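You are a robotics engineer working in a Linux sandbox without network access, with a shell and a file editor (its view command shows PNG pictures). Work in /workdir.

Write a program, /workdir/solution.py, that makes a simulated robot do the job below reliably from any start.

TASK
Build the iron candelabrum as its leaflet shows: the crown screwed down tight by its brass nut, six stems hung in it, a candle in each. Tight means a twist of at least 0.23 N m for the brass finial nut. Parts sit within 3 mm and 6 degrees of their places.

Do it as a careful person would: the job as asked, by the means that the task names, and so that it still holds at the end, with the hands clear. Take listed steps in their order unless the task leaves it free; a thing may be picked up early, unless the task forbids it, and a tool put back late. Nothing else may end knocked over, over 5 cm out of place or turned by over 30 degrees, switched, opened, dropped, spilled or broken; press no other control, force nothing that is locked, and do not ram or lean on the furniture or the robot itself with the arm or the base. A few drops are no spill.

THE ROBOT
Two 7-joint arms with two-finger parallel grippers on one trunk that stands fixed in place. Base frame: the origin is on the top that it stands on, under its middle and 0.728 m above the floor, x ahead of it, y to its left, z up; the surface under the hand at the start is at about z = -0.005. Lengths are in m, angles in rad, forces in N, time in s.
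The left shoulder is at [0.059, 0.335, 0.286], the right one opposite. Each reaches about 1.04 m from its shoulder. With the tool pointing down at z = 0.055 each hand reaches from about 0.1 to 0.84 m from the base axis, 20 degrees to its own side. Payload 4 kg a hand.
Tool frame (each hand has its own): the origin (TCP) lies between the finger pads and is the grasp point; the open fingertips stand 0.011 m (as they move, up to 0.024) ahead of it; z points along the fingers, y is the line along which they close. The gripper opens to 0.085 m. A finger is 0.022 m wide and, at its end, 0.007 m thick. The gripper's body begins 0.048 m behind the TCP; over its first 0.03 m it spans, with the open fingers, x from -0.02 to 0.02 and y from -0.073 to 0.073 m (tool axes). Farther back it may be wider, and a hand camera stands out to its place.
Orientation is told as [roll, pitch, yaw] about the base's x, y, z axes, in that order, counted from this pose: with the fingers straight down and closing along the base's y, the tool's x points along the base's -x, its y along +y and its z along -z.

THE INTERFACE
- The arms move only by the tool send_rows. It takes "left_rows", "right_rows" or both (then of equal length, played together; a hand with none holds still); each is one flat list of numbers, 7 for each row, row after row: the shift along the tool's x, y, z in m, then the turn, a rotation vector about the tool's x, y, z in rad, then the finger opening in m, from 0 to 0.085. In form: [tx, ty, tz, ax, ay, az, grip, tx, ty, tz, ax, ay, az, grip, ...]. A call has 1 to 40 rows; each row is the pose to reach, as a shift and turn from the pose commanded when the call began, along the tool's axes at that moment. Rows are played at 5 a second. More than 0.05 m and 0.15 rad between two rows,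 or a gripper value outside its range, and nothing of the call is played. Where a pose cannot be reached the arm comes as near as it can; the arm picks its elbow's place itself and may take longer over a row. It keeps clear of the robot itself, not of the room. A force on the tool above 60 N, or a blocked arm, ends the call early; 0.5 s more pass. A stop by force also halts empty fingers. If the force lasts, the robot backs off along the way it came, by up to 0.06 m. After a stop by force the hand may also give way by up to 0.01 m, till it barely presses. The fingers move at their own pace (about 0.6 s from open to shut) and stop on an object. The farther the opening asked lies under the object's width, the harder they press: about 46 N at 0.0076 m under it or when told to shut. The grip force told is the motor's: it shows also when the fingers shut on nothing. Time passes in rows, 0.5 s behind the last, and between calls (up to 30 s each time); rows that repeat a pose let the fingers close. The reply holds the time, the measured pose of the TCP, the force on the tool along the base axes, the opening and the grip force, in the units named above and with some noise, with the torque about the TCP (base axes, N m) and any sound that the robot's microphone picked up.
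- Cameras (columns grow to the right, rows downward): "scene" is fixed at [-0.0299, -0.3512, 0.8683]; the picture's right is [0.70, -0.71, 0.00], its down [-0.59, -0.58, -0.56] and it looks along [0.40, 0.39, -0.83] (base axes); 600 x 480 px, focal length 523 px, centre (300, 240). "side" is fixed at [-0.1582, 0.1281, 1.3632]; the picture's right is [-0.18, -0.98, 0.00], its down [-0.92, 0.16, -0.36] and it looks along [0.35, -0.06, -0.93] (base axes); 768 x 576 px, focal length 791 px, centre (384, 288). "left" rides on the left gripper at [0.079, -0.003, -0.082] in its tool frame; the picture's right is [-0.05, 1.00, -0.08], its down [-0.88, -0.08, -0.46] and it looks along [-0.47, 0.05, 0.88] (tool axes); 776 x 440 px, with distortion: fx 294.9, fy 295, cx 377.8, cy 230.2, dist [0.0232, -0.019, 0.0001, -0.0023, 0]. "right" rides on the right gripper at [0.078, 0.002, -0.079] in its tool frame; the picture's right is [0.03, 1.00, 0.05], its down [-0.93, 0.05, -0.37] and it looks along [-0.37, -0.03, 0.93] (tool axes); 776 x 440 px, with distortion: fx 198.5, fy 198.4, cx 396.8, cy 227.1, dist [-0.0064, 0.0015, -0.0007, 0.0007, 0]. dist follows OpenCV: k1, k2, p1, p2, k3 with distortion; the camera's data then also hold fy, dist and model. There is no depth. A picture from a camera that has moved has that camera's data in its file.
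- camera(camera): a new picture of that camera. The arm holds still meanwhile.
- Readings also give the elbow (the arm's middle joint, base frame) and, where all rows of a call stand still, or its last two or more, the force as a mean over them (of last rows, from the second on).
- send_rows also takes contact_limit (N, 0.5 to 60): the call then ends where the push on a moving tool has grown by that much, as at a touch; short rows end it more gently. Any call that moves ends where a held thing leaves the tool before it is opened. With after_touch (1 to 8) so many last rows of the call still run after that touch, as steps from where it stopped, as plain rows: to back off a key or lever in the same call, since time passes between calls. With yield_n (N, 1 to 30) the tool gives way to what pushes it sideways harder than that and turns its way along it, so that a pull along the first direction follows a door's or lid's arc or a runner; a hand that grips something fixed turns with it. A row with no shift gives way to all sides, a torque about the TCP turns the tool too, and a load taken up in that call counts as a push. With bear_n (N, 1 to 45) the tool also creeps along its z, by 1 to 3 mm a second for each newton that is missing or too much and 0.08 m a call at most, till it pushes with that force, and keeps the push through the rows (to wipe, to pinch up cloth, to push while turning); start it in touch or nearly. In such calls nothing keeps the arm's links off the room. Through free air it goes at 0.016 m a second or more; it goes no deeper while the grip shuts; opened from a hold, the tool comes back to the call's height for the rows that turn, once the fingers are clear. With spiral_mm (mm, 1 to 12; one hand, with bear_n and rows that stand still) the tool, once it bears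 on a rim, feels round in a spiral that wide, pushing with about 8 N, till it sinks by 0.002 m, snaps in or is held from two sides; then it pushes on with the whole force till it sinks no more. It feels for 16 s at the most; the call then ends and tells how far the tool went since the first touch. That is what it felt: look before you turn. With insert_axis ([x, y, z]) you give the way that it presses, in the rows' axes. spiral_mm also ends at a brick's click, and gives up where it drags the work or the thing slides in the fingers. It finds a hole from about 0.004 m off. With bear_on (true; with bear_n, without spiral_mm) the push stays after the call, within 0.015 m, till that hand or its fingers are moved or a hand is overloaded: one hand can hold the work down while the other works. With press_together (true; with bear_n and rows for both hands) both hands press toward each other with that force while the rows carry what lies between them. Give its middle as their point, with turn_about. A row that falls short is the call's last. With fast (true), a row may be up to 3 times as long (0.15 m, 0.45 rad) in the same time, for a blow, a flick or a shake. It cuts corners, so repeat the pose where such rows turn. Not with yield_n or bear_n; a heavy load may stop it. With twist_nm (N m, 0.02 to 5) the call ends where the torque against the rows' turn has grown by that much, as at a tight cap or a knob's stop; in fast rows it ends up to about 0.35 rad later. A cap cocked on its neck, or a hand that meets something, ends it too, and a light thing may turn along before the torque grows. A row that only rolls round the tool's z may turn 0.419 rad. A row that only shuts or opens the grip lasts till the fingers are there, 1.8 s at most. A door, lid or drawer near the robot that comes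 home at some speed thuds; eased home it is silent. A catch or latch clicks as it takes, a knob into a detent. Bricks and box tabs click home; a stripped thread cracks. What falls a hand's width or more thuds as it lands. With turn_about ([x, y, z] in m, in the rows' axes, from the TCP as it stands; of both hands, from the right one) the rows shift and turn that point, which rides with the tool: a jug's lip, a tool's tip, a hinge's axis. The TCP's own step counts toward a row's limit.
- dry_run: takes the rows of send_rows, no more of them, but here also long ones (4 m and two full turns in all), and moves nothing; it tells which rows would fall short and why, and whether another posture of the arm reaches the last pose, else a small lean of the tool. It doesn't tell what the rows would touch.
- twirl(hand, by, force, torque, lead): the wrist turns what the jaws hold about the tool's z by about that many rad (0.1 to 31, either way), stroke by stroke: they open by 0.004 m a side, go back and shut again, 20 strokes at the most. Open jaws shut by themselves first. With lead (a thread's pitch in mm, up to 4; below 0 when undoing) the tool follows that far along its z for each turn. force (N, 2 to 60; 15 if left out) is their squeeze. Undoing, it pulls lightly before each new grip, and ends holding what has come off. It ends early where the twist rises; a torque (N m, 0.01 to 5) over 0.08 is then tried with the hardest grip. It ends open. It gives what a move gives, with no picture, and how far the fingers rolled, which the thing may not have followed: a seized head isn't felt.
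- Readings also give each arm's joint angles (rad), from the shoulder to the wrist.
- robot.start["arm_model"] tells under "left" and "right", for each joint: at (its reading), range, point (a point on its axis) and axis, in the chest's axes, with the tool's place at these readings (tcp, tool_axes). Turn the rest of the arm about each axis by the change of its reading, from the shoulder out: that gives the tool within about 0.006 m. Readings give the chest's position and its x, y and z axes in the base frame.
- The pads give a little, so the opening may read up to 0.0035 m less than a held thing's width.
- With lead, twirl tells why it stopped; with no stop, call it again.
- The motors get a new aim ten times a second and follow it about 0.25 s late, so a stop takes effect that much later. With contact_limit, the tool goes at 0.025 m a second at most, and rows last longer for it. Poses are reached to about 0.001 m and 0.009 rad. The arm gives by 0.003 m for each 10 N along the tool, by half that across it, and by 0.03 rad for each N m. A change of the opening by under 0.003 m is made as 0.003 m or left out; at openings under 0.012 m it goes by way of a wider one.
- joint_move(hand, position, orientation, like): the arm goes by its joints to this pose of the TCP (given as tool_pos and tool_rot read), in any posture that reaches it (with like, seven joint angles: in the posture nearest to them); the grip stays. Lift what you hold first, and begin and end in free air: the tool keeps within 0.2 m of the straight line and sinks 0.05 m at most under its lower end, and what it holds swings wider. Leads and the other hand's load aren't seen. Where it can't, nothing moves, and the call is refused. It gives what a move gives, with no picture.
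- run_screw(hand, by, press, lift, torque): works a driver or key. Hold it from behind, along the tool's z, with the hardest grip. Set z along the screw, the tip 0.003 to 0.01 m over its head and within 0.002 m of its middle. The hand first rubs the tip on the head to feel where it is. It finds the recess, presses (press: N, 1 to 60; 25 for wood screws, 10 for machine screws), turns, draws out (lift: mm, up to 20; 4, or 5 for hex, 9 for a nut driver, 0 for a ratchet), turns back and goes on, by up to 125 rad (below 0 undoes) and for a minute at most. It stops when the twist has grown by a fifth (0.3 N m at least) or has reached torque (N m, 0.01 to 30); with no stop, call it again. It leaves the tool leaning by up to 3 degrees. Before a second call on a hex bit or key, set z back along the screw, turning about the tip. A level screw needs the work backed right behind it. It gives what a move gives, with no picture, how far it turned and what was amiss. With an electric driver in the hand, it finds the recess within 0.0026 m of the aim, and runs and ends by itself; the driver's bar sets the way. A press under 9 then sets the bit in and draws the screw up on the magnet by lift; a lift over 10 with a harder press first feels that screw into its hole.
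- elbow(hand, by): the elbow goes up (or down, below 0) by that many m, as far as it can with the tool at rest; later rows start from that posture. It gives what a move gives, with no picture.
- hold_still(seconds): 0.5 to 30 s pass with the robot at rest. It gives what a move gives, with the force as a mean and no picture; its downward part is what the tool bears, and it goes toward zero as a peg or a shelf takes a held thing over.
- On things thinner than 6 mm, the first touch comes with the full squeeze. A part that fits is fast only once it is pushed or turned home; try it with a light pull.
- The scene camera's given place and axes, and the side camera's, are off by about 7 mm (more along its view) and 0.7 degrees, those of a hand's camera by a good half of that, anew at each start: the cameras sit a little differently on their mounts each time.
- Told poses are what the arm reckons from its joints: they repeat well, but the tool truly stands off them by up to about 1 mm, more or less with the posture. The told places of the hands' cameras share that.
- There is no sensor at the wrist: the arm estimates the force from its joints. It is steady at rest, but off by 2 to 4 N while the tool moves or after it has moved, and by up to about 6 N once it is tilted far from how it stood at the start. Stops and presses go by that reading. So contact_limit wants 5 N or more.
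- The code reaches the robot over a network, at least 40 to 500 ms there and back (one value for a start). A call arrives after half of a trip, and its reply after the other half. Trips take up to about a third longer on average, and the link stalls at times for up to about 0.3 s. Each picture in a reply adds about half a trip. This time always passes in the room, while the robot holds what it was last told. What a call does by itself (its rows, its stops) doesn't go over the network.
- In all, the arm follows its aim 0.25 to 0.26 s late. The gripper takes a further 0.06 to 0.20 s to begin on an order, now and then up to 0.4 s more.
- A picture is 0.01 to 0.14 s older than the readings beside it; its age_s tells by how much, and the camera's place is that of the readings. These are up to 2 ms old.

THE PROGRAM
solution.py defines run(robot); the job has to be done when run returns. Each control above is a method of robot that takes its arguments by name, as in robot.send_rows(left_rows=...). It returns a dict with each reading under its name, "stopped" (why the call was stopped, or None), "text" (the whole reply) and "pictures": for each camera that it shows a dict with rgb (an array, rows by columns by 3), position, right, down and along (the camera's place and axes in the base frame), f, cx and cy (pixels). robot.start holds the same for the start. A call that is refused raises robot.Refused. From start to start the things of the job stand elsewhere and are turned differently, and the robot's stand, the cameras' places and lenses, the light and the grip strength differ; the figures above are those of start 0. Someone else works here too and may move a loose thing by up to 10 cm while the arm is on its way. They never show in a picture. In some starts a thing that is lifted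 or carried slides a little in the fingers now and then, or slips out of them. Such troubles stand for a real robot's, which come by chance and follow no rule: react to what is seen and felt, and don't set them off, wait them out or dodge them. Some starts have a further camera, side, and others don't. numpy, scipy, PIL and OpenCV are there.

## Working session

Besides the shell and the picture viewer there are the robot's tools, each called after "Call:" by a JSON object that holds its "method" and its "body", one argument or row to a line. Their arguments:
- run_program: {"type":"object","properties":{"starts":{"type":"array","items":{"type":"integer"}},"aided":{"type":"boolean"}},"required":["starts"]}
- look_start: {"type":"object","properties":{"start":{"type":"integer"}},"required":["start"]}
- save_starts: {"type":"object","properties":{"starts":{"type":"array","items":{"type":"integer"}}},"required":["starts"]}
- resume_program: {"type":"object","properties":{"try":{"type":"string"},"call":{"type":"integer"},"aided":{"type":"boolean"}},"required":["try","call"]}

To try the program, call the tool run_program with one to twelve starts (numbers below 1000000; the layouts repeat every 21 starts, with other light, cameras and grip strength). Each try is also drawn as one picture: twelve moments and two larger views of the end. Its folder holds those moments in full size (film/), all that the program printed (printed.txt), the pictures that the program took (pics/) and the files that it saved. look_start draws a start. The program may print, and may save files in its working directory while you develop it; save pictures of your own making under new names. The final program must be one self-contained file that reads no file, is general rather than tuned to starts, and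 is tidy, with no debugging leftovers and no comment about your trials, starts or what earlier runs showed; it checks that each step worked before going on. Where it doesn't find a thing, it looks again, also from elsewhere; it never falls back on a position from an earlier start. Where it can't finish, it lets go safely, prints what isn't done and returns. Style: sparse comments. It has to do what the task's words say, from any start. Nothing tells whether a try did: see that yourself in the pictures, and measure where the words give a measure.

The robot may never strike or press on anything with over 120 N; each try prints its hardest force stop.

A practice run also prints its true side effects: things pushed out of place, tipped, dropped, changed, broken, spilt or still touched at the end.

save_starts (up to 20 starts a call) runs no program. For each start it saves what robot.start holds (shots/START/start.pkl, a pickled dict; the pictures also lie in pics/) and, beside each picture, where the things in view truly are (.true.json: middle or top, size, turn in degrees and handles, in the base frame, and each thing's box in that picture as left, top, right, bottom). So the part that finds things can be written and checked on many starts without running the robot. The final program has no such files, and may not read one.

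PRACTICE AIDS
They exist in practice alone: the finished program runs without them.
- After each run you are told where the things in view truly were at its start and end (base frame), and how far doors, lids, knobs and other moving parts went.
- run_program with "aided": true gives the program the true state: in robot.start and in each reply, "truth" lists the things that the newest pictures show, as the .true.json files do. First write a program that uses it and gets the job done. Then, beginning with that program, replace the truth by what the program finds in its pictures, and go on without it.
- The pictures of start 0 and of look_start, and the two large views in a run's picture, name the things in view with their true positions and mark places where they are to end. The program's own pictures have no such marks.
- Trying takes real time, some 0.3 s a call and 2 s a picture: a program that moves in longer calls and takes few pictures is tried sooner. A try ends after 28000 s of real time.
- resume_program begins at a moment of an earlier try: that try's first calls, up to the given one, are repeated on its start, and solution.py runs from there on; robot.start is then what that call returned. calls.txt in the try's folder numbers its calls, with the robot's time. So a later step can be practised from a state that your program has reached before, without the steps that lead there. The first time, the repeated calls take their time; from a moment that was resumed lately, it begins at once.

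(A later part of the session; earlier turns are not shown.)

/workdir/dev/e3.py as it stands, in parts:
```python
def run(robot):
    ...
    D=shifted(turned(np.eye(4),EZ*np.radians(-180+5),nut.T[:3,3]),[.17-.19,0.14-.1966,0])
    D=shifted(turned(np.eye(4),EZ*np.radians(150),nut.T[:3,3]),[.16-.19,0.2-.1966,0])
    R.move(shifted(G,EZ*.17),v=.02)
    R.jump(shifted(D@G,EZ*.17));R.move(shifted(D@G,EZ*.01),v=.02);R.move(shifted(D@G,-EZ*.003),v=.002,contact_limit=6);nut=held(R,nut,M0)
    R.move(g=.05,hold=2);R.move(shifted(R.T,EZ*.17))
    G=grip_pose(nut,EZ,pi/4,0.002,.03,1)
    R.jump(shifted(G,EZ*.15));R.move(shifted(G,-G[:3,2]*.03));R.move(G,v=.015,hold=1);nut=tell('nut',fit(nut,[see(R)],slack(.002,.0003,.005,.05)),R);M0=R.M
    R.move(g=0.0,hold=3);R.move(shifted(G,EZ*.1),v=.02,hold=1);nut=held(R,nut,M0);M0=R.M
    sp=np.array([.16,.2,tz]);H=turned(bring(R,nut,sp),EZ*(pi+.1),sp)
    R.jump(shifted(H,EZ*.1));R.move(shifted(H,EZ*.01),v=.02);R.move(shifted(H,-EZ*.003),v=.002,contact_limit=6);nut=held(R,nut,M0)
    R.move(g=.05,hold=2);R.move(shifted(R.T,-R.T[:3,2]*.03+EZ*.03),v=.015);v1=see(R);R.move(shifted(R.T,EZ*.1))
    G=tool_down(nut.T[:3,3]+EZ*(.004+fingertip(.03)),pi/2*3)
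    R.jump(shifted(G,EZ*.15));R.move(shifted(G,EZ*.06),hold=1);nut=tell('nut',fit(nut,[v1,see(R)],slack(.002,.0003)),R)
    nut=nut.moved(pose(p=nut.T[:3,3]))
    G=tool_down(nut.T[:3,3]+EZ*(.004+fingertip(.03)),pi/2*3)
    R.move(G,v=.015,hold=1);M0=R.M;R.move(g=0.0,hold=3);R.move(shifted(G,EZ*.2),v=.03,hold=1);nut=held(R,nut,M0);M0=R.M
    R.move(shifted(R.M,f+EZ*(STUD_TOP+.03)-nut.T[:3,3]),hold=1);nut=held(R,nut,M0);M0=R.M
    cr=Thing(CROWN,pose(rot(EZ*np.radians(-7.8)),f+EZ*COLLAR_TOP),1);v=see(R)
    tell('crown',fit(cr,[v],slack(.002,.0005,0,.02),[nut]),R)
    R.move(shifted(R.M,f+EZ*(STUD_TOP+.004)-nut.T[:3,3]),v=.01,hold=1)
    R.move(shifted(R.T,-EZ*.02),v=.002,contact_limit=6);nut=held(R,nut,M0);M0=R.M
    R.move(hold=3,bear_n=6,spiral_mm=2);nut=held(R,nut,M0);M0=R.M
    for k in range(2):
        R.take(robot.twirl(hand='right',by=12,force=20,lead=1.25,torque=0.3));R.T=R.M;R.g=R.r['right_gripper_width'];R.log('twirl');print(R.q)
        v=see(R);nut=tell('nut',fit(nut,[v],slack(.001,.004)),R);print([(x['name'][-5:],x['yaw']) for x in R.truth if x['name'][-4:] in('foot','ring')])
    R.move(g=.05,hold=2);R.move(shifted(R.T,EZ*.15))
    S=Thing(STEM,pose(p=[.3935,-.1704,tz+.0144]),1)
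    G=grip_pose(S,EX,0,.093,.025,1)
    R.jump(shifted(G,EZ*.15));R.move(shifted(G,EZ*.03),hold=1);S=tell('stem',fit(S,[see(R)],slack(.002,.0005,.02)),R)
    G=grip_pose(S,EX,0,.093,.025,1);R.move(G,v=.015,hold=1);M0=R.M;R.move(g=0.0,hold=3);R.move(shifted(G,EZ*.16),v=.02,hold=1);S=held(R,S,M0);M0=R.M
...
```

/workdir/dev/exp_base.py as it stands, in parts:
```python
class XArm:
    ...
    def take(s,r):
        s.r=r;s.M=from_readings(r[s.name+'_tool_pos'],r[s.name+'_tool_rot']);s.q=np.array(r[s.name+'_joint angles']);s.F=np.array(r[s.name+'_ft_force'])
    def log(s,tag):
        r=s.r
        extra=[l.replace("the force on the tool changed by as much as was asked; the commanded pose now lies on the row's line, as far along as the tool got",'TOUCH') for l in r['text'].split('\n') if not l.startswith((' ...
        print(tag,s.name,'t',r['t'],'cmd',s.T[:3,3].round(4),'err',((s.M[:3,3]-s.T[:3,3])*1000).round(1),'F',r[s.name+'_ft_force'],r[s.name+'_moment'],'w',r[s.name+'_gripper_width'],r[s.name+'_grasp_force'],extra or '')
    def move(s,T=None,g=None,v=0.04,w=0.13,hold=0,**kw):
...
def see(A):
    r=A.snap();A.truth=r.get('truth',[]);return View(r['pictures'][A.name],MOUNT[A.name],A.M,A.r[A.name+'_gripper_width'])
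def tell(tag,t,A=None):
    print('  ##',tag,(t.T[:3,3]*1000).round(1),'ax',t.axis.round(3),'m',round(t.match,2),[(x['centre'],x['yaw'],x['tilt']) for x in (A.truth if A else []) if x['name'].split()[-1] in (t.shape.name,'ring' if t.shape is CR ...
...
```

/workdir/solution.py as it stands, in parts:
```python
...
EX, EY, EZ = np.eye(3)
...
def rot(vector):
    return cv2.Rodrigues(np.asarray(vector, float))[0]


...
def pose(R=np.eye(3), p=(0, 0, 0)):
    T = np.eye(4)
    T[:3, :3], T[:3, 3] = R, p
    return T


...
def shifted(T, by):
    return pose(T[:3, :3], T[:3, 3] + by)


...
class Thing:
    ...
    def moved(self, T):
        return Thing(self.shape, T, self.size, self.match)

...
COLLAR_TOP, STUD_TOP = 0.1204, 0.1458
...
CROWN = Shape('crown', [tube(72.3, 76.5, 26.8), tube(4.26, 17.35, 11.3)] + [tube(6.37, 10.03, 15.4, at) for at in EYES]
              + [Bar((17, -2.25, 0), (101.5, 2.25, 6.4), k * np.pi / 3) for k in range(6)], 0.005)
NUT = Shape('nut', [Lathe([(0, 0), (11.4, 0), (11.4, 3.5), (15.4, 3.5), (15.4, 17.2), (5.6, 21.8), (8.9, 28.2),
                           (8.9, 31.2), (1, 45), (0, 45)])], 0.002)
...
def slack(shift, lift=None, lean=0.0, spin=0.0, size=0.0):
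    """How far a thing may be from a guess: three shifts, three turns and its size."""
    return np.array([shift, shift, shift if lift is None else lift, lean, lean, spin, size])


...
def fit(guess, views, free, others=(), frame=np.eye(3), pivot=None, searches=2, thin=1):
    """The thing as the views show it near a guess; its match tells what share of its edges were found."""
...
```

Call:
{"method": "resume_program", "body": {
  "try": "006_start0",
  "call": 24,
  "aided": true
}}

```text
start 0: the program ran to its end; ended at 219 s after 86 calls; force stops 0; side effects: none; picture: runs/008_start0/film.png
truly, at the start (base frame, m): candelabrum foot middle [0.346, 0.125, 0.068], turned 40.0 degrees; iron crown ring middle [0.246, 0.43, 0.008], turned -88.0 degrees; iron candle stem middle [0.38, -0.032, 0.065], turned -84.0 degrees; thin dinner candle middle [0.247, -0.003, 0.046], turned -84.0 degrees; iron candle stem middle [0.387, -0.101, 0.065], turned -84.0 degrees; thin dinner candle middle [0.252, -0.051, 0.046], turned -84.0 degrees; iron candle stem middle [0.394, -0.17, 0.065], turned -84.0 degrees; thin dinner candle middle [0.257, -0.099, 0.046], turned -84.0 degrees; iron candle stem middle [0.449, -0.024, 0.065], turned -84.0 degrees; thin dinner candle middle [0.262, -0.147, 0.046], turned -84.0 degrees; iron candle stem middle [0.456, -0.094, 0.065], turned -84.0 degrees; thin dinner candle middle [0.267, -0.195, 0.046], turned -84.0 degrees; iron candle stem middle [0.553, -0.141, 0.012], turned 133.0 degrees; thin dinner candle middle [0.272, -0.243, 0.046], turned -84.0 degrees; brass finial nut middle [0.18, 0.217, 0.01], turned 121.0 degrees; candelabrum leaflet middle [0.538, 0.282, 0.118], turned -80.0 degrees
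truly, at the end (base frame, m): candelabrum foot middle [0.346, 0.125, 0.068], turned 40.0 degrees; iron crown ring middle [0.347, 0.124, 0.131], turned -18.0 degrees; iron candle stem middle [0.38, -0.032, 0.065], turned -84.0 degrees; thin dinner candle middle [0.247, -0.003, 0.046], turned -84.0 degrees; iron candle stem middle [0.387, -0.101, 0.065], turned -84.0 degrees; thin dinner candle middle [0.252, -0.051, 0.046], turned -84.0 degrees; iron candle stem middle [0.368, 0.018, 0.096], turned -79.0 degrees; thin dinner candle middle [0.257, -0.099, 0.046], turned -84.0 degrees; iron candle stem middle [0.449, -0.024, 0.065], turned -84.0 degrees; thin dinner candle middle [0.37, 0.01, 0.176], turned -83.0 degrees; iron candle stem middle [0.456, -0.094, 0.065], turned -84.0 degrees; thin dinner candle middle [0.267, -0.195, 0.046], turned -84.0 degrees; iron candle stem middle [0.553, -0.141, 0.012], turned 133.0 degrees; thin dinner candle middle [0.272, -0.243, 0.046], turned -84.0 degrees; brass finial nut middle [0.243, 0.26, 0.007], turned -25.0 degrees; candelabrum leaflet middle [0.538, 0.282, 0.118], turned -80.0 degrees
```

```bash
cd /workdir; tail -n +18 runs/008_start0/printed.txt | grep -v "^jump" | sed 's/move right t//; s/cmd \[[-0-9. ]*\]//'| cut -c1-260
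```

```text
 86.0  err [-0.3 -0.5 -0.3] F [-0.2, 0.7, -2.0] [0.27, -0.28, 0.16] w 0.0499 0.0 
  ## nut [162.1 200.9  10.2] ax [-0.027 -1.    -0.   ] m 0.56 [([0.161, 0.18, 0.01], -2.0, 90)]
 88.0  err [ 0.3  0.1 -0.1] F [-0.3, 0.9, -2.4] [0.2, -0.29, 0.23] w 0.0304 45.8 
 89.8  err [-0.1 -0.3  0.8] F [-0.1, 0.9, -3.1] [0.1, -0.18, 0.1] w 0.0304 45.4 
  ## held [162.2 201.6 109.7] ax [-0.026 -0.999 -0.044] m 0.26 [([0.159, 0.179, 0.111], -4.0, 90)]
     shift in tool [0.81 0.19 1.45]
refused it found no way there; nothing moved [ 0.45  0.95 -1.09  2.27  2.57  0.59 -1.84]
 94.7  err [-0.9 -2.6 19.5] F [-0.3, 0.0, -1.0] [0.1, -0.14, 0.19] w 0.0 36.7 ['stopped in row 19 (right hand): the held thing left the tool; the commanded pose is now the measured one']
 98.8  err [-0.  -0.2 -0.3] F [0.4, 1.5, -1.7] [0.13, -0.14, 0.23] w 0.0 36.9 ['the right upper arm leant on something, up to 26 N']
  ## held [160.1 199.8  -8.1] ax [-0.004  0.     1.   ] m 0.0 []
     shift in tool [0. 0. 0.]
 100.7  err [ 0.5  0.6 -0.1] F [1.2, 2.3, -1.6] [0.05, -0.06, 0.28] w 0.0505 0.1 
 102.2  err [-0.  -0.3 -0.4] F [1.3, 2.6, -3.0] [0.05, -0.07, 0.26] w 0.0505 0.0 
 103.8  err [-0.4 -0.3  0.4] F [0.6, 0.5, -3.2] [0.58, -0.1, 0.12] w 0.0505 0.0 
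 109.9  err [ 0.   0.4 -0.1] F [0.9, -1.2, 0.2] [0.19, 0.21, 0.01] w 0.0505 0.0 
  ## nut [161.4 200.2  -8.1] ax [-0.004  0.     1.   ] m 0.09 []
 112.0  err [-0.5 -0.1 -0.5] F [1.3, -1.0, -0.7] [0.13, 0.23, 0.05] w 0.0505 0.0 
 114.1  err [-0.2 -0.1 -0. ] F [0.6, -1.5, -1.9] [0.16, 0.16, 0.11] w 0.0 36.3 
 116.4  err [-0.6  0.1  0.7] F [0.2, -1.1, -0.7] [0.23, 0.07, 0.06] w 0.0 36.0 
  ## held [161.3 200.5 193.1] ax [-0.    -0.002  1.   ] m 0.0 []
     shift in tool [0. 0. 0.]
 118.7  err [ 0.3 -0.  -0.1] F [0.5, -0.6, -1.5] [-0.11, 0.26, -0.02] w 0.0 36.5 
  ## held [345.8 124.3 170.9] ax [ 0.002 -0.002  1.   ] m 0.0 []
     shift in tool [0. 0. 0.]
  ## crown [345.6 124.  115.4] ax [0. 0. 1.] m 0.35 [([0.346, 0.125, 0.129], -18.0, 0)]
 120.8  err [-0.1 -0.1 -0.1] F [0.1, -1.0, 1.3] [0.13, 0.11, 0.12] w 0.0 36.5 
 122.8  err [-0.5  0.1 12.2] F [0.8, -1.4, -0.1] [0.15, 0.15, 0.03] w 0.0 36.4 ['stopped in row 7 (right hand): TOUCH']
  ## held [345.2 124.3 137.2] ax [-0. -0.  1.] m 0.0 []
     shift in tool [0. 0. 0.]
 140.3  err [-1.8 -2.5 -0.2] F [0.8, -2.5, 5.0] [-0.03, -0.09, 0.02] w 0.0 36.7 ['the right tool went since the first touch: [-0.002, -0.0025, 0.0]']
  ## held [343.5 121.9 137. ] ax [-0.004 -0.001  1.   ] m 0.0 []
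     shift in tool [0. 0. 0.]
twirl right t 142.8  err [0. 0. 0.] F [0.3, -1.3, -0.5] [0.21, 0.16, 0.05] w 0.0 35.9 ['fingers rolled: 0.0', 'strokes: 0', 'stopped: the jaws are shut, and hold nothing']
[ 0.503  0.881 -1.021  1.388  0.752  1.285  0.005]
  ## nut [343.5 121.9 137. ] ax [-0.004 -0.001  1.   ] m 0.0 []
[(' foot', 40.0), (' ring', -18.0)]
twirl right t 145.2  err [0. 0. 0.] F [0.5, -1.5, -0.6] [0.21, 0.18, 0.04] w 0.0 36.6 ['fingers rolled: 0.0', 'strokes: 0', 'stopped: the jaws are shut, and hold nothing']
[ 0.503  0.881 -1.021  1.388  0.752  1.285  0.005]
  ## nut [343.5 121.9 137. ] ax [-0.004 -0.001  1.   ] m 0.0 []
[(' foot', 40.0), (' ring', -18.0)]
 147.1  err [ 0.  -0.1 -1. ] F [0.9, -1.9, -1.2] [0.14, 0.14, -0.08] w 0.0496 0.1 
 148.7  err [-0.4 -0.3  0.2] F [-0.2, -0.7, -0.6] [-0.11, 0.0, -0.04] w 0.0496 0.0 
 156.5  err [-0.5  0.1  0. ] F [1.4, -3.3, -1.9] [0.5, 0.23, 0.13] w 0.0499 0.1 
  ## stem [ 392.6 -169.2    9.9] ax [-0.003 -0.003  1.   ] m 0.65 [([0.393, -0.169, 0.065], -83.0, 0)]
 158.0  err [ 0.1  0.1 -0.6] F [-0.1, -1.8, -0.8] [0.22, -0.04, 0.05] w 0.0499 0.1 
 159.9  err [ 0.1 -0.1 -0.4] F [0.2, -1.9, -1.1] [0.16, -0.08, 0.03] w 0.0251 46.2 
 162.4  err [-0.5  0.1  0.5] F [-0.3, -1.6, -1.6] [0.15, 0.0, -0.02] w 0.0251 45.3 
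  ## held [ 392.  -169.6  170.4] ax [-0.004 -0.     1.   ] m 0.62 [([0.393, -0.169, 0.226], -83.0, 0)]
     shift in tool [-0.01 -0.13  0.59]
 164.7  err [ 0.  -0.2 -0.3] F [0.2, -1.6, -1.8] [0.19, 0.16, -0.07] w 0.0251 46.1 
  ## held [387.4  21.  161.4] ax [-0.     0.003  1.   ] m 0.63 [([0.389, 0.022, 0.217], -83.0, 0)]
     shift in tool [ 0.32  0.07 -0.67]
  ## crown [345.2 124.2 115.3] ax [0. 0. 1.] m 0.7 [([0.346, 0.125, 0.129], -18.0, 0)]
 166.7  err [-0.4 -0.6 -0.3] F [0.9, -1.2, -1.9] [0.19, 0.21, 0.04] w 0.0251 46.3 
 171.0  err [-0.1  0.1  0.4] F [0.0, -2.8, 0.1] [0.29, 0.05, 0.12] w 0.0251 45.5 
  ## held [367.7  15.3  49.4] ax [0.    0.002 1.   ] m 0.56 [([0.369, 0.016, 0.104], -83.0, 0)]
     shift in tool [ 0.04  0.05 -0.31]
 173.1  err [-0.1  0.1 -0.2] F [-0.5, -1.1, -0.1] [0.11, -0.12, 0.01] w 0.0403 0.1 
 174.8  err [-0.  -0.3  0.6] F [0.4, -2.1, -0.6] [0.24, 0.11, -0.02] w 0.0403 0.1 
  ## stem [364.6  13.7  47.4] ax [ 0.034 -0.004  0.999] m 0.37 [([0.369, 0.017, 0.099], -83.0, 6)]
 176.1  err [-0.4  0.3  0.5] F [-0.8, -1.8, -1.7] [0.19, -0.13, -0.12] w 0.0403 0.0 
 178.6  err [ 0.1  0.2 -0.1] F [-0.6, -1.7, -0.2] [0.24, -0.12, 0.01] w 0.0403 0.1 
 180.2  err [0.1 0.5 0.5] F [-1.5, -0.7, -1.1] [0.11, -0.27, -0.18] w 0.0403 0.0 
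  ## candle [ 261.4 -148.5    1. ] ax [-0.002  0.003  1.   ] m 0.64 [([0.262, -0.147, 0.046], -84.0, 0)]
 182.0  err [0.2 0.2 0. ] F [0.4, -1.5, 0.7] [0.12, 0.09, 0.05] w 0.0403 0.0 
 184.6  err [0.3 0.3 0.2] F [0.6, -1.7, 0.8] [0.13, 0.11, 0.05] w 0.0192 17.1 
 186.5  err [-0.1  0.   0.1] F [0.4, -1.0, -0.8] [0.11, 0.04, 0.01] w 0.0192 17.9 
 189.2  err [0.  0.1 0.6] F [-0.8, -1.7, -1.5] [0.15, -0.12, 0.05] w 0.0192 17.8 
  ## held [ 261.9 -149.3  203.5] ax [-0.018  0.011  1.   ] m 0.61 [([0.262, -0.148, 0.247], -84.0, 1)]
     shift in tool [-0.45 -0.24 -1.85]
 191.3  err [ 0.1  0.4 -0.9] F [0.1, -2.6, 0.4] [0.3, -0.02, 0.11] w 0.0192 17.8 
  ## held [370.   13.4 187.7] ax [-0.016  0.001  1.   ] m 0.7 [([0.371, 0.014, 0.231], -84.0, 1)]
     shift in tool [-0.09 -0.15 -0.27]
  ## stem [364.6  13.4  47.4] ax [ 0.035 -0.004  0.999] m 0.48 [([0.369, 0.017, 0.099], -83.0, 6)]
 193.3  err [ 0.  -0.5 -0. ] F [0.1, -0.5, -1.2] [0.11, 0.01, 0.01] w 0.0192 18.1 
  ## held [368.5  12.4 162.9] ax [-0.008  0.     1.   ] m 0.72 [([0.37, 0.013, 0.206], -84.0, 1)]
     shift in tool [ 0.14  0.3  -0.57]
 197.2  err [ 0.3 -0.1  5.4] F [-1.5, -1.1, -0.7] [0.12, -0.2, 0.08] w 0.0192 17.6 ['stopped in row 15 (right hand): TOUCH']
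  ## held [370.3  12.8 139.3] ax [-0.038  0.001  0.999] m 0.57 [([0.37, 0.014, 0.181], -84.0, 1)]
     shift in tool [-1.44  0.01 -1.  ]
 214.7  err [ 0.8  1.1 -4.2] F [0.6, -2.1, 4.8] [0.1, 0.24, 0.03] w 0.0192 17.4 ['the right tool went since the first touch: [0.0004, 0.0011, -0.0027]']
  ## held [369.2  14.2 134.8] ax [-0.013 -0.002  1.   ] m 0.48 [([0.371, 0.015, 0.177], -83.0, 2)]
     shift in tool [1.7  0.39 0.35]
 216.9  err [-0.1 -0.1  0.1] F [0.8, -0.8, -1.4] [0.15, 0.2, 0.03] w 0.0353 0.1 
 218.5  err [ 0.   0.3 -2.3] F [-0.6, -0.9, -2.4] [0.08, -0.05, -0.08] w 0.0353 0.0 
  ## candle [370.2  10.7 134. ] ax [-0.034  0.026  0.999] m 0.14 [([0.37, 0.01, 0.176], -83.0, 4)]
                                                                                                                                                                                                                                                                    
```

```bash
cd /workdir; sed -i "s/sp=np.array(\[.16,.2,tz\]);H=turned(bring(R,nut,sp),EZ\*(pi+.1),sp)/sp=np.array([.16,-.05,tz]);H=bring(R,nut,sp)/; s/    R.jump(shifted(H,EZ\*.1));/    R.move(shifted(H,EZ*.1));/" dev/e3.py
cat src/{00,10,15,20,30,35,40}*.py dev/exp_base.py dev/e3.py > solution.py
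```

```text
(no output)
```

Call:
{"method": "resume_program", "body": {
  "try": "006_start0",
  "call": 24,
  "aided": true
}}

```text
start 0: the program ran to its end; ended at 314 s after 86 calls; force stops 0; side effects: none; picture: runs/009_start0/film.png
truly, at the start (base frame, m): candelabrum foot middle [0.346, 0.125, 0.068], turned 40.0 degrees; iron crown ring middle [0.246, 0.43, 0.008], turned -88.0 degrees; iron candle stem middle [0.38, -0.032, 0.065], turned -84.0 degrees; thin dinner candle middle [0.247, -0.003, 0.046], turned -84.0 degrees; iron candle stem middle [0.387, -0.101, 0.065], turned -84.0 degrees; thin dinner candle middle [0.252, -0.051, 0.046], turned -84.0 degrees; iron candle stem middle [0.394, -0.17, 0.065], turned -84.0 degrees; thin dinner candle middle [0.257, -0.099, 0.046], turned -84.0 degrees; iron candle stem middle [0.449, -0.024, 0.065], turned -84.0 degrees; thin dinner candle middle [0.262, -0.147, 0.046], turned -84.0 degrees; iron candle stem middle [0.456, -0.094, 0.065], turned -84.0 degrees; thin dinner candle middle [0.267, -0.195, 0.046], turned -84.0 degrees; iron candle stem middle [0.553, -0.141, 0.012], turned 133.0 degrees; thin dinner candle middle [0.272, -0.243, 0.046], turned -84.0 degrees; brass finial nut middle [0.18, 0.217, 0.01], turned 121.0 degrees; candelabrum leaflet middle [0.538, 0.282, 0.118], turned -80.0 degrees
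truly, at the end (base frame, m): candelabrum foot middle [0.346, 0.125, 0.068], turned 40.0 degrees; iron crown ring middle [0.347, 0.124, 0.131], turned -8.0 degrees; iron candle stem middle [0.38, -0.032, 0.065], turned -84.0 degrees; thin dinner candle middle [0.247, -0.003, 0.046], turned -84.0 degrees; iron candle stem middle [0.387, -0.101, 0.065], turned -84.0 degrees; thin dinner candle middle [0.252, -0.051, 0.046], turned -84.0 degrees; iron candle stem middle [0.387, 0.024, 0.096], turned -84.0 degrees; thin dinner candle middle [0.257, -0.099, 0.046], turned -84.0 degrees; iron candle stem middle [0.449, -0.024, 0.065], turned -84.0 degrees; thin dinner candle middle [0.391, 0.017, 0.182], turned -84.0 degrees; iron candle stem middle [0.456, -0.094, 0.065], turned -84.0 degrees; thin dinner candle middle [0.267, -0.195, 0.046], turned -84.0 degrees; iron candle stem middle [0.553, -0.141, 0.012], turned 133.0 degrees; thin dinner candle middle [0.272, -0.243, 0.046], turned -84.0 degrees; brass finial nut middle [0.346, 0.125, 0.153], turned 167.0 degrees; candelabrum leaflet middle [0.538, 0.282, 0.118], turned -80.0 degrees
```

```bash
cd /workdir; tail -n +22 runs/009_start0/printed.txt | grep -E "##|TOUCH|twirl|refus|\['|\[\(' " | sed 's/move right t//; s/cmd \[[-0-9. ]*\]//'| cut -c1-360
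```

```text
  ## held [158.2 198.3 111.5] ax [-0.013 -0.998 -0.068] m 0.21 [([0.159, 0.179, 0.111], -179.0, 90)]
 98.7  err [0.  0.2 6.4] F [0.2, -2.8, -1.0] [0.05, 0.21, -0.14] w 0.0304 45.4 ['stopped in row 7 (right hand): TOUCH']
  ## held [160.9 -50.6  -3.3] ax [0.009 0.057 0.998] m 0.43 [([0.162, -0.049, 0.018], 99.0, 4)]
  ## nut [161.3 -50.5  -3.4] ax [0.009 0.057 0.998] m 0.57 [([0.162, -0.049, 0.017], 99.0, 0)]
  ## held [160.9 -50.8 196. ] ax [-0.    -0.002  1.   ] m 0.68 [([0.161, -0.05, 0.218], 99.0, 0)]
  ## held [345.5 124.  171.2] ax [-0.001  0.008  1.   ] m 0.49 [([0.346, 0.124, 0.193], 99.0, 0)]
  ## crown [345.4 124.8 115.5] ax [0. 0. 1.] m 0.72 [([0.346, 0.125, 0.129], -8.0, 0)]
 127.4  err [ 0.1  0.2 11.9] F [-0.4, -2.0, -0.2] [0.27, 0.05, -0.02] w 0.0304 46.2 ['stopped in row 7 (right hand): TOUCH']
  ## held [345.9 124.7 136.5] ax [0.001 0.001 1.   ] m 0.59 [([0.346, 0.125, 0.158], 99.0, 0)]
 144.9  err [-0.1 -0.1 -0.1] F [-0.4, 0.7, 4.3] [0.0, 0.26, 0.1] w 0.0304 45.8 ['the right tool went since the first touch: [0.0, -0.0001, 0.0]']
  ## held [345.8 124.7 136.3] ax [-0.001 -0.002  1.   ] m 0.63 [([0.346, 0.125, 0.158], 98.0, 0)]
twirl right t 195.1  err [0. 0. 0.] F [-0.2, -1.0, -0.6] [0.18, -0.02, -0.03] w 0.0456 0.0 ['fingers rolled: 12.008', 'strokes: 5']
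  ## nut [345.9 124.3 134.1] ax [-0.001 -0.002  1.   ] m 0.67 [([0.346, 0.125, 0.156], 133.0, 0)]
[(' foot', 40.0), (' ring', -8.0)]
twirl right t 255.3  err [0. 0. 0.] F [0.1, -2.0, -0.5] [0.2, 0.05, -0.05] w 0.0456 0.0 ['fingers rolled: 12.008', 'strokes: 5']
  ## nut [346.  124.2 131.8] ax [-0.001 -0.002  1.   ] m 0.68 [([0.346, 0.125, 0.153], 167.0, 0)]
[(' foot', 40.0), (' ring', -8.0)]
  ## stem [ 394.1 -169.5    9.9] ax [-0.006 -0.004  1.   ] m 0.66 [([0.394, -0.17, 0.065], -84.0, 0)]
  ## held [ 393.7 -170.2  170.3] ax [-0.004  0.001  1.   ] m 0.62 [([0.394, -0.17, 0.225], -84.0, 0)]
  ## held [386.7  21.7 161. ] ax [0. 0. 1.] m 0.62 [([0.388, 0.022, 0.216], -84.0, 0)]
  ## crown [345.5 125.7 116. ] ax [0. 0. 1.] m 0.69 [([0.346, 0.125, 0.129], -8.0, 0)]
  ## held [387.6  22.7  49.4] ax [-0.002  0.     1.   ] m 0.57 [([0.388, 0.023, 0.104], -84.0, 0)]
  ## stem [386.5  26.3  48.9] ax [ 0.003 -0.04   0.999] m 0.22 [([0.388, 0.024, 0.096], -84.0, 8)]
  ## candle [ 261.2 -147.3    1. ] ax [ 0.001 -0.003  1.   ] m 0.61 [([0.262, -0.147, 0.046], -84.0, 0)]
  ## held [ 262.7 -147.4  203. ] ax [-0.023 -0.004  1.   ] m 0.53 [([0.263, -0.148, 0.246], -84.0, 0)]
  ## held [386.9  21.1 190.1] ax [-0.012 -0.002  1.   ] m 0.61 [([0.388, 0.021, 0.232], -84.0, 1)]
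  ## stem [386.9  24.   48.8] ax [ 0.005 -0.044  0.999] m 0.44 [([0.388, 0.024, 0.096], -84.0, 8)]
  ## held [387.1  19.1 164. ] ax [-0.007  0.     1.   ] m 0.69 [([0.389, 0.019, 0.206], -84.0, 2)]
 302.4  err [ 0.6 -0.2 21.8] F [-1.5, -2.8, 1.2] [0.16, -0.32, 0.12] w 0.0192 16.8 ['stopped in row 7 (right hand): TOUCH']
  ## held [387.5  19.  155.9] ax [-0.004 -0.004  1.   ] m 0.72 [([0.39, 0.019, 0.198], -84.0, 2)]
 309.8  err [  0.8  -1.  -15.7] F [0.6, 0.2, 1.5] [0.1, 0.08, 0.18] w 0.0192 17.2 ['the right tool went since the first touch: [0.0006, -0.0012, -0.0153]', 'stopped in row 4 (right hand): it sank and bears again, or is held from two sides; the commanded pose is now the measured one']
  ## held [389.4  17.9 140.6] ax [-0.024 -0.004  1.   ] m 0.63 [([0.391, 0.018, 0.182], -84.0, 2)]
  ## candle [389.6  17.6 140.6] ax [-0.013 -0.004  1.   ] m 0.69 [([0.391, 0.017, 0.182], -84.0, 2)]
```

```bash
cd /workdir; grep -n twirl runs/009_start0/calls.txt; head -2 runs/009_start0/calls.txt
cat > dev/e4.py <<'E'
def run(robot):
    L=XArm(robot,'left');R=XArm(robot,'right');pi=np.pi;tz=-0.0048;f=np.array([.3456,.1243,tz]);print('arm_model' in robot.start)
    import time,os;print(os.getcwd(),os.listdir('.'),os.path.exists('/workdir/dev'),os.cpu_count())
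    nut=Thing(NUT,pose(p=f+EZ*.132),1);cr=Thing(CROWN,pose(rot(EZ*np.radians(-7.8)),f+EZ*COLLAR_TOP),1)
    def state():
        v=see(R);tell('nut',fit(nut,[v],slack(.001,.004)),R);print('##',time.ctime(),[(x['name'][-5:],x['yaw']) for x in R.truth if x['name'][-4:] in('foot','ring')],R.q)
    state()
    R.take(robot.twirl(hand='right',by=31,force=20,lead=1.25,torque=0.3));R.T=R.M;R.g=R.r['right_gripper_width'];R.log('twirl');state()
    R.move(g=0,hold=4)
    for k in range(4):
        R.move(R.T@pose(rot(EZ*0.02)),w=.01,hold=2)
    state()
    R.move(R.T@pose(rot(EZ*0.2)),w=.01,twist_nm=0.35);state()
    R.move(g=.045,hold=3);R.move(g=0,hold=4)
    R.move(shifted(R.T,EZ*.012),v=.003,hold=3)
    by=np.array([-.05,.06,0]);R.move(shifted(R.T,by),v=.01);R.move(shifted(R.T,-EZ*.015),v=.002,contact_limit=10)
    cr=cr.moved(shifted(cr.T,by))
E
sed -n '/R.move(g=.05,hold=2);R.move(shifted(R.T,EZ\*.15))/,$p' dev/e3.py | sed 's/R.move(hold=3,bear_n=6,spiral_mm=2);/R.move(hold=8,bear_n=6);C=held(R,C,M0);M0=R.M;R.move(shifted(R.T,EZ*.004),v=.001,hold=3);C=held(R,C,M0);M0=R.M;tell("stem",S,R);R.move(hold=12,bear_n=6);/' >> dev/e4.py
cat src/{00,10,15,20,30,35,40}*.py dev/exp_base.py dev/e4.py > solution.py
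```

```text
68:68 195.1 s twirl
70:70 255.3 s twirl
1 2.9 s joint_move
2 4.6 s send_rows
```

```bash
cd /workdir && ls . src dev runs && wc -l src/* dev/* && cat dev/e4.py
```

```text
.:
dev
pics
runs
shots
solution.py
src
start0
v

dev:
base0.py
cal4.pkl
e1.py
e2.py
e3.py
e4.py
exp_base.py
g0.py
g1.py
load.py
mont.py
show.py
t1.py
t2.py
t3.py
truth.py

runs:
003_start0
004_start0
005_start0
006_start0
007_start0
008_start0
009_start0

src:
00_base.py
10_kin.py
15_hand.py
20_view.py
30_shape.py
35_parts.py
40_fit.py
  103 src/00_base.py
   78 src/10_kin.py
   42 src/15_hand.py
   93 src/20_view.py
  152 src/30_shape.py
   34 src/35_parts.py
  100 src/40_fit.py
   24 dev/base0.py
   11 dev/cal4.pkl
   52 dev/e1.py
   25 dev/e2.py
   52 dev/e3.py
   35 dev/e4.py
   55 dev/exp_base.py
   31 dev/g0.py
   71 dev/g1.py
   19 dev/load.py
   15 dev/mont.py
   10 dev/show.py
    9 dev/t1.py
   14 dev/t2.py
   52 dev/t3.py
   20 dev/truth.py
 1097 total
def run(robot):
    L=XArm(robot,'left');R=XArm(robot,'right');pi=np.pi;tz=-0.0048;f=np.array([.3456,.1243,tz]);print('arm_model' in robot.start)
    import time,os;print(os.getcwd(),os.listdir('.'),os.path.exists('/workdir/dev'),os.cpu_count())
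    nut=Thing(NUT,pose(p=f+EZ*.132),1);cr=Thing(CROWN,pose(rot(EZ*np.radians(-7.8)),f+EZ*COLLAR_TOP),1)
    def state():
        v=see(R);tell('nut',fit(nut,[v],slack(.001,.004)),R);print('##',time.ctime(),[(x['name'][-5:],x['yaw']) for x in R.truth if x['name'][-4:] in('foot','ring')],R.q)
    state()
    R.take(robot.twirl(hand='right',by=31,force=20,lead=1.25,torque=0.3));R.T=R.M;R.g=R.r['right_gripper_width'];R.log('twirl');state()
    R.move(g=0,hold=4)
    for k in range(4):
        R.move(R.T@pose(rot(EZ*0.02)),w=.01,hold=2)
    state()
    R.move(R.T@pose(rot(EZ*0.2)),w=.01,twist_nm=0.35);state()
    R.move(g=.045,hold=3);R.move(g=0,hold=4)
    R.move(shifted(R.T,EZ*.012),v=.003,hold=3)
    by=np.array([-.05,.06,0]);R.move(shifted(R.T,by),v=.01);R.move(shifted(R.T,-EZ*.015),v=.002,contact_limit=10)
    cr=cr.moved(shifted(cr.T,by))
    R.move(g=.05,hold=2);R.move(shifted(R.T,EZ*.15))
    S=Thing(STEM,pose(p=[.3935,-.1704,tz+.0144]),1)
    G=grip_pose(S,EX,0,.093,.025,1)
    R.jump(shifted(G,EZ*.15));R.move(shifted(G,EZ*.03),hold=1);S=tell('stem',fit(S,[see(R)],slack(.002,.0005,.02)),R)
    G=grip_pose(S,EX,0,.093,.025,1);R.move(G,v=.015,hold=1);M0=R.M;R.move(g=0.0,hold=3);R.move(shifted(G,EZ*.16),v=.02,hold=1);S=held(R,S,M0);M0=R.M
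    eye=carry(cr.T,EYES[5]+EZ*EYE_TOP)
    R.move(bring(R,S,eye+EZ*.03),hold=1);S=held(R,S,M0);M0=R.M;cr=tell('crown',fit(cr,[see(R)],slack(.002,.0005,0,.1),[S]),R);eye=carry(cr.T,EYES[5]+EZ*EYE_TOP)
    R.move(bring(R,S,eye+EZ*.003),v=.01);R.move(shifted(R.T,-EZ*.085),v=.005,contact_limit=6);S=held(R,S,M0)
    R.move(g=.04,hold=2);R.move(shifted(R.T,EZ*.04),v=.015,hold=1);S=tell('stem',fit(S,[see(R)],slack(.001,.001,.03),[cr]),R);R.move(shifted(R.T,EZ*.08))
    C=Thing(CANDLE,pose(p=[.2614,-.1478,.001]),1)
    G=grip_pose(C,EX,0,.062,.019,1)
    R.move(shifted(G,EZ*.17));R.move(shifted(G,EZ*.04),hold=1);C=tell('candle',fit(C,[see(R)],slack(.002,.0003,.01)),R)
    G=grip_pose(C,EX,0,.062,.019,1);R.move(G,v=.015,hold=1);M0=R.M;R.move(g=0.015,hold=3);R.move(shifted(G,EZ*.03),v=.005);R.move(shifted(G,EZ*.2),v=.02,hold=1);C=held(R,C,M0);M0=R.M
    R.move(bring(R,C,S.at(CUP_TOP+.03)),hold=1);C=held(R,C,M0);M0=R.M;S=tell('stem',fit(S,[see(R)],slack(.001,.0003,.01),[cr,C]),R)
    R.move(bring(R,C,S.at(CUP_TOP+.004)),v=.01,hold=1);C=held(R,C,M0);M0=R.M
    R.move(shifted(R.T,-EZ*.03),v=.002,contact_limit=6);C=held(R,C,M0);M0=R.M
    R.move(hold=8,bear_n=6);C=held(R,C,M0);M0=R.M;R.move(shifted(R.T,EZ*.004),v=.001,hold=3);C=held(R,C,M0);M0=R.M;tell("stem",S,R);R.move(hold=12,bear_n=6);C=held(R,C,M0);M0=R.M
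    R.move(g=.035,hold=2);R.move(shifted(R.T,EZ*.06),v=.015,hold=1);tell('candle',fit(C,[see(R)],slack(.001,.003,.03),[S]),R);print(' '*4000)
```

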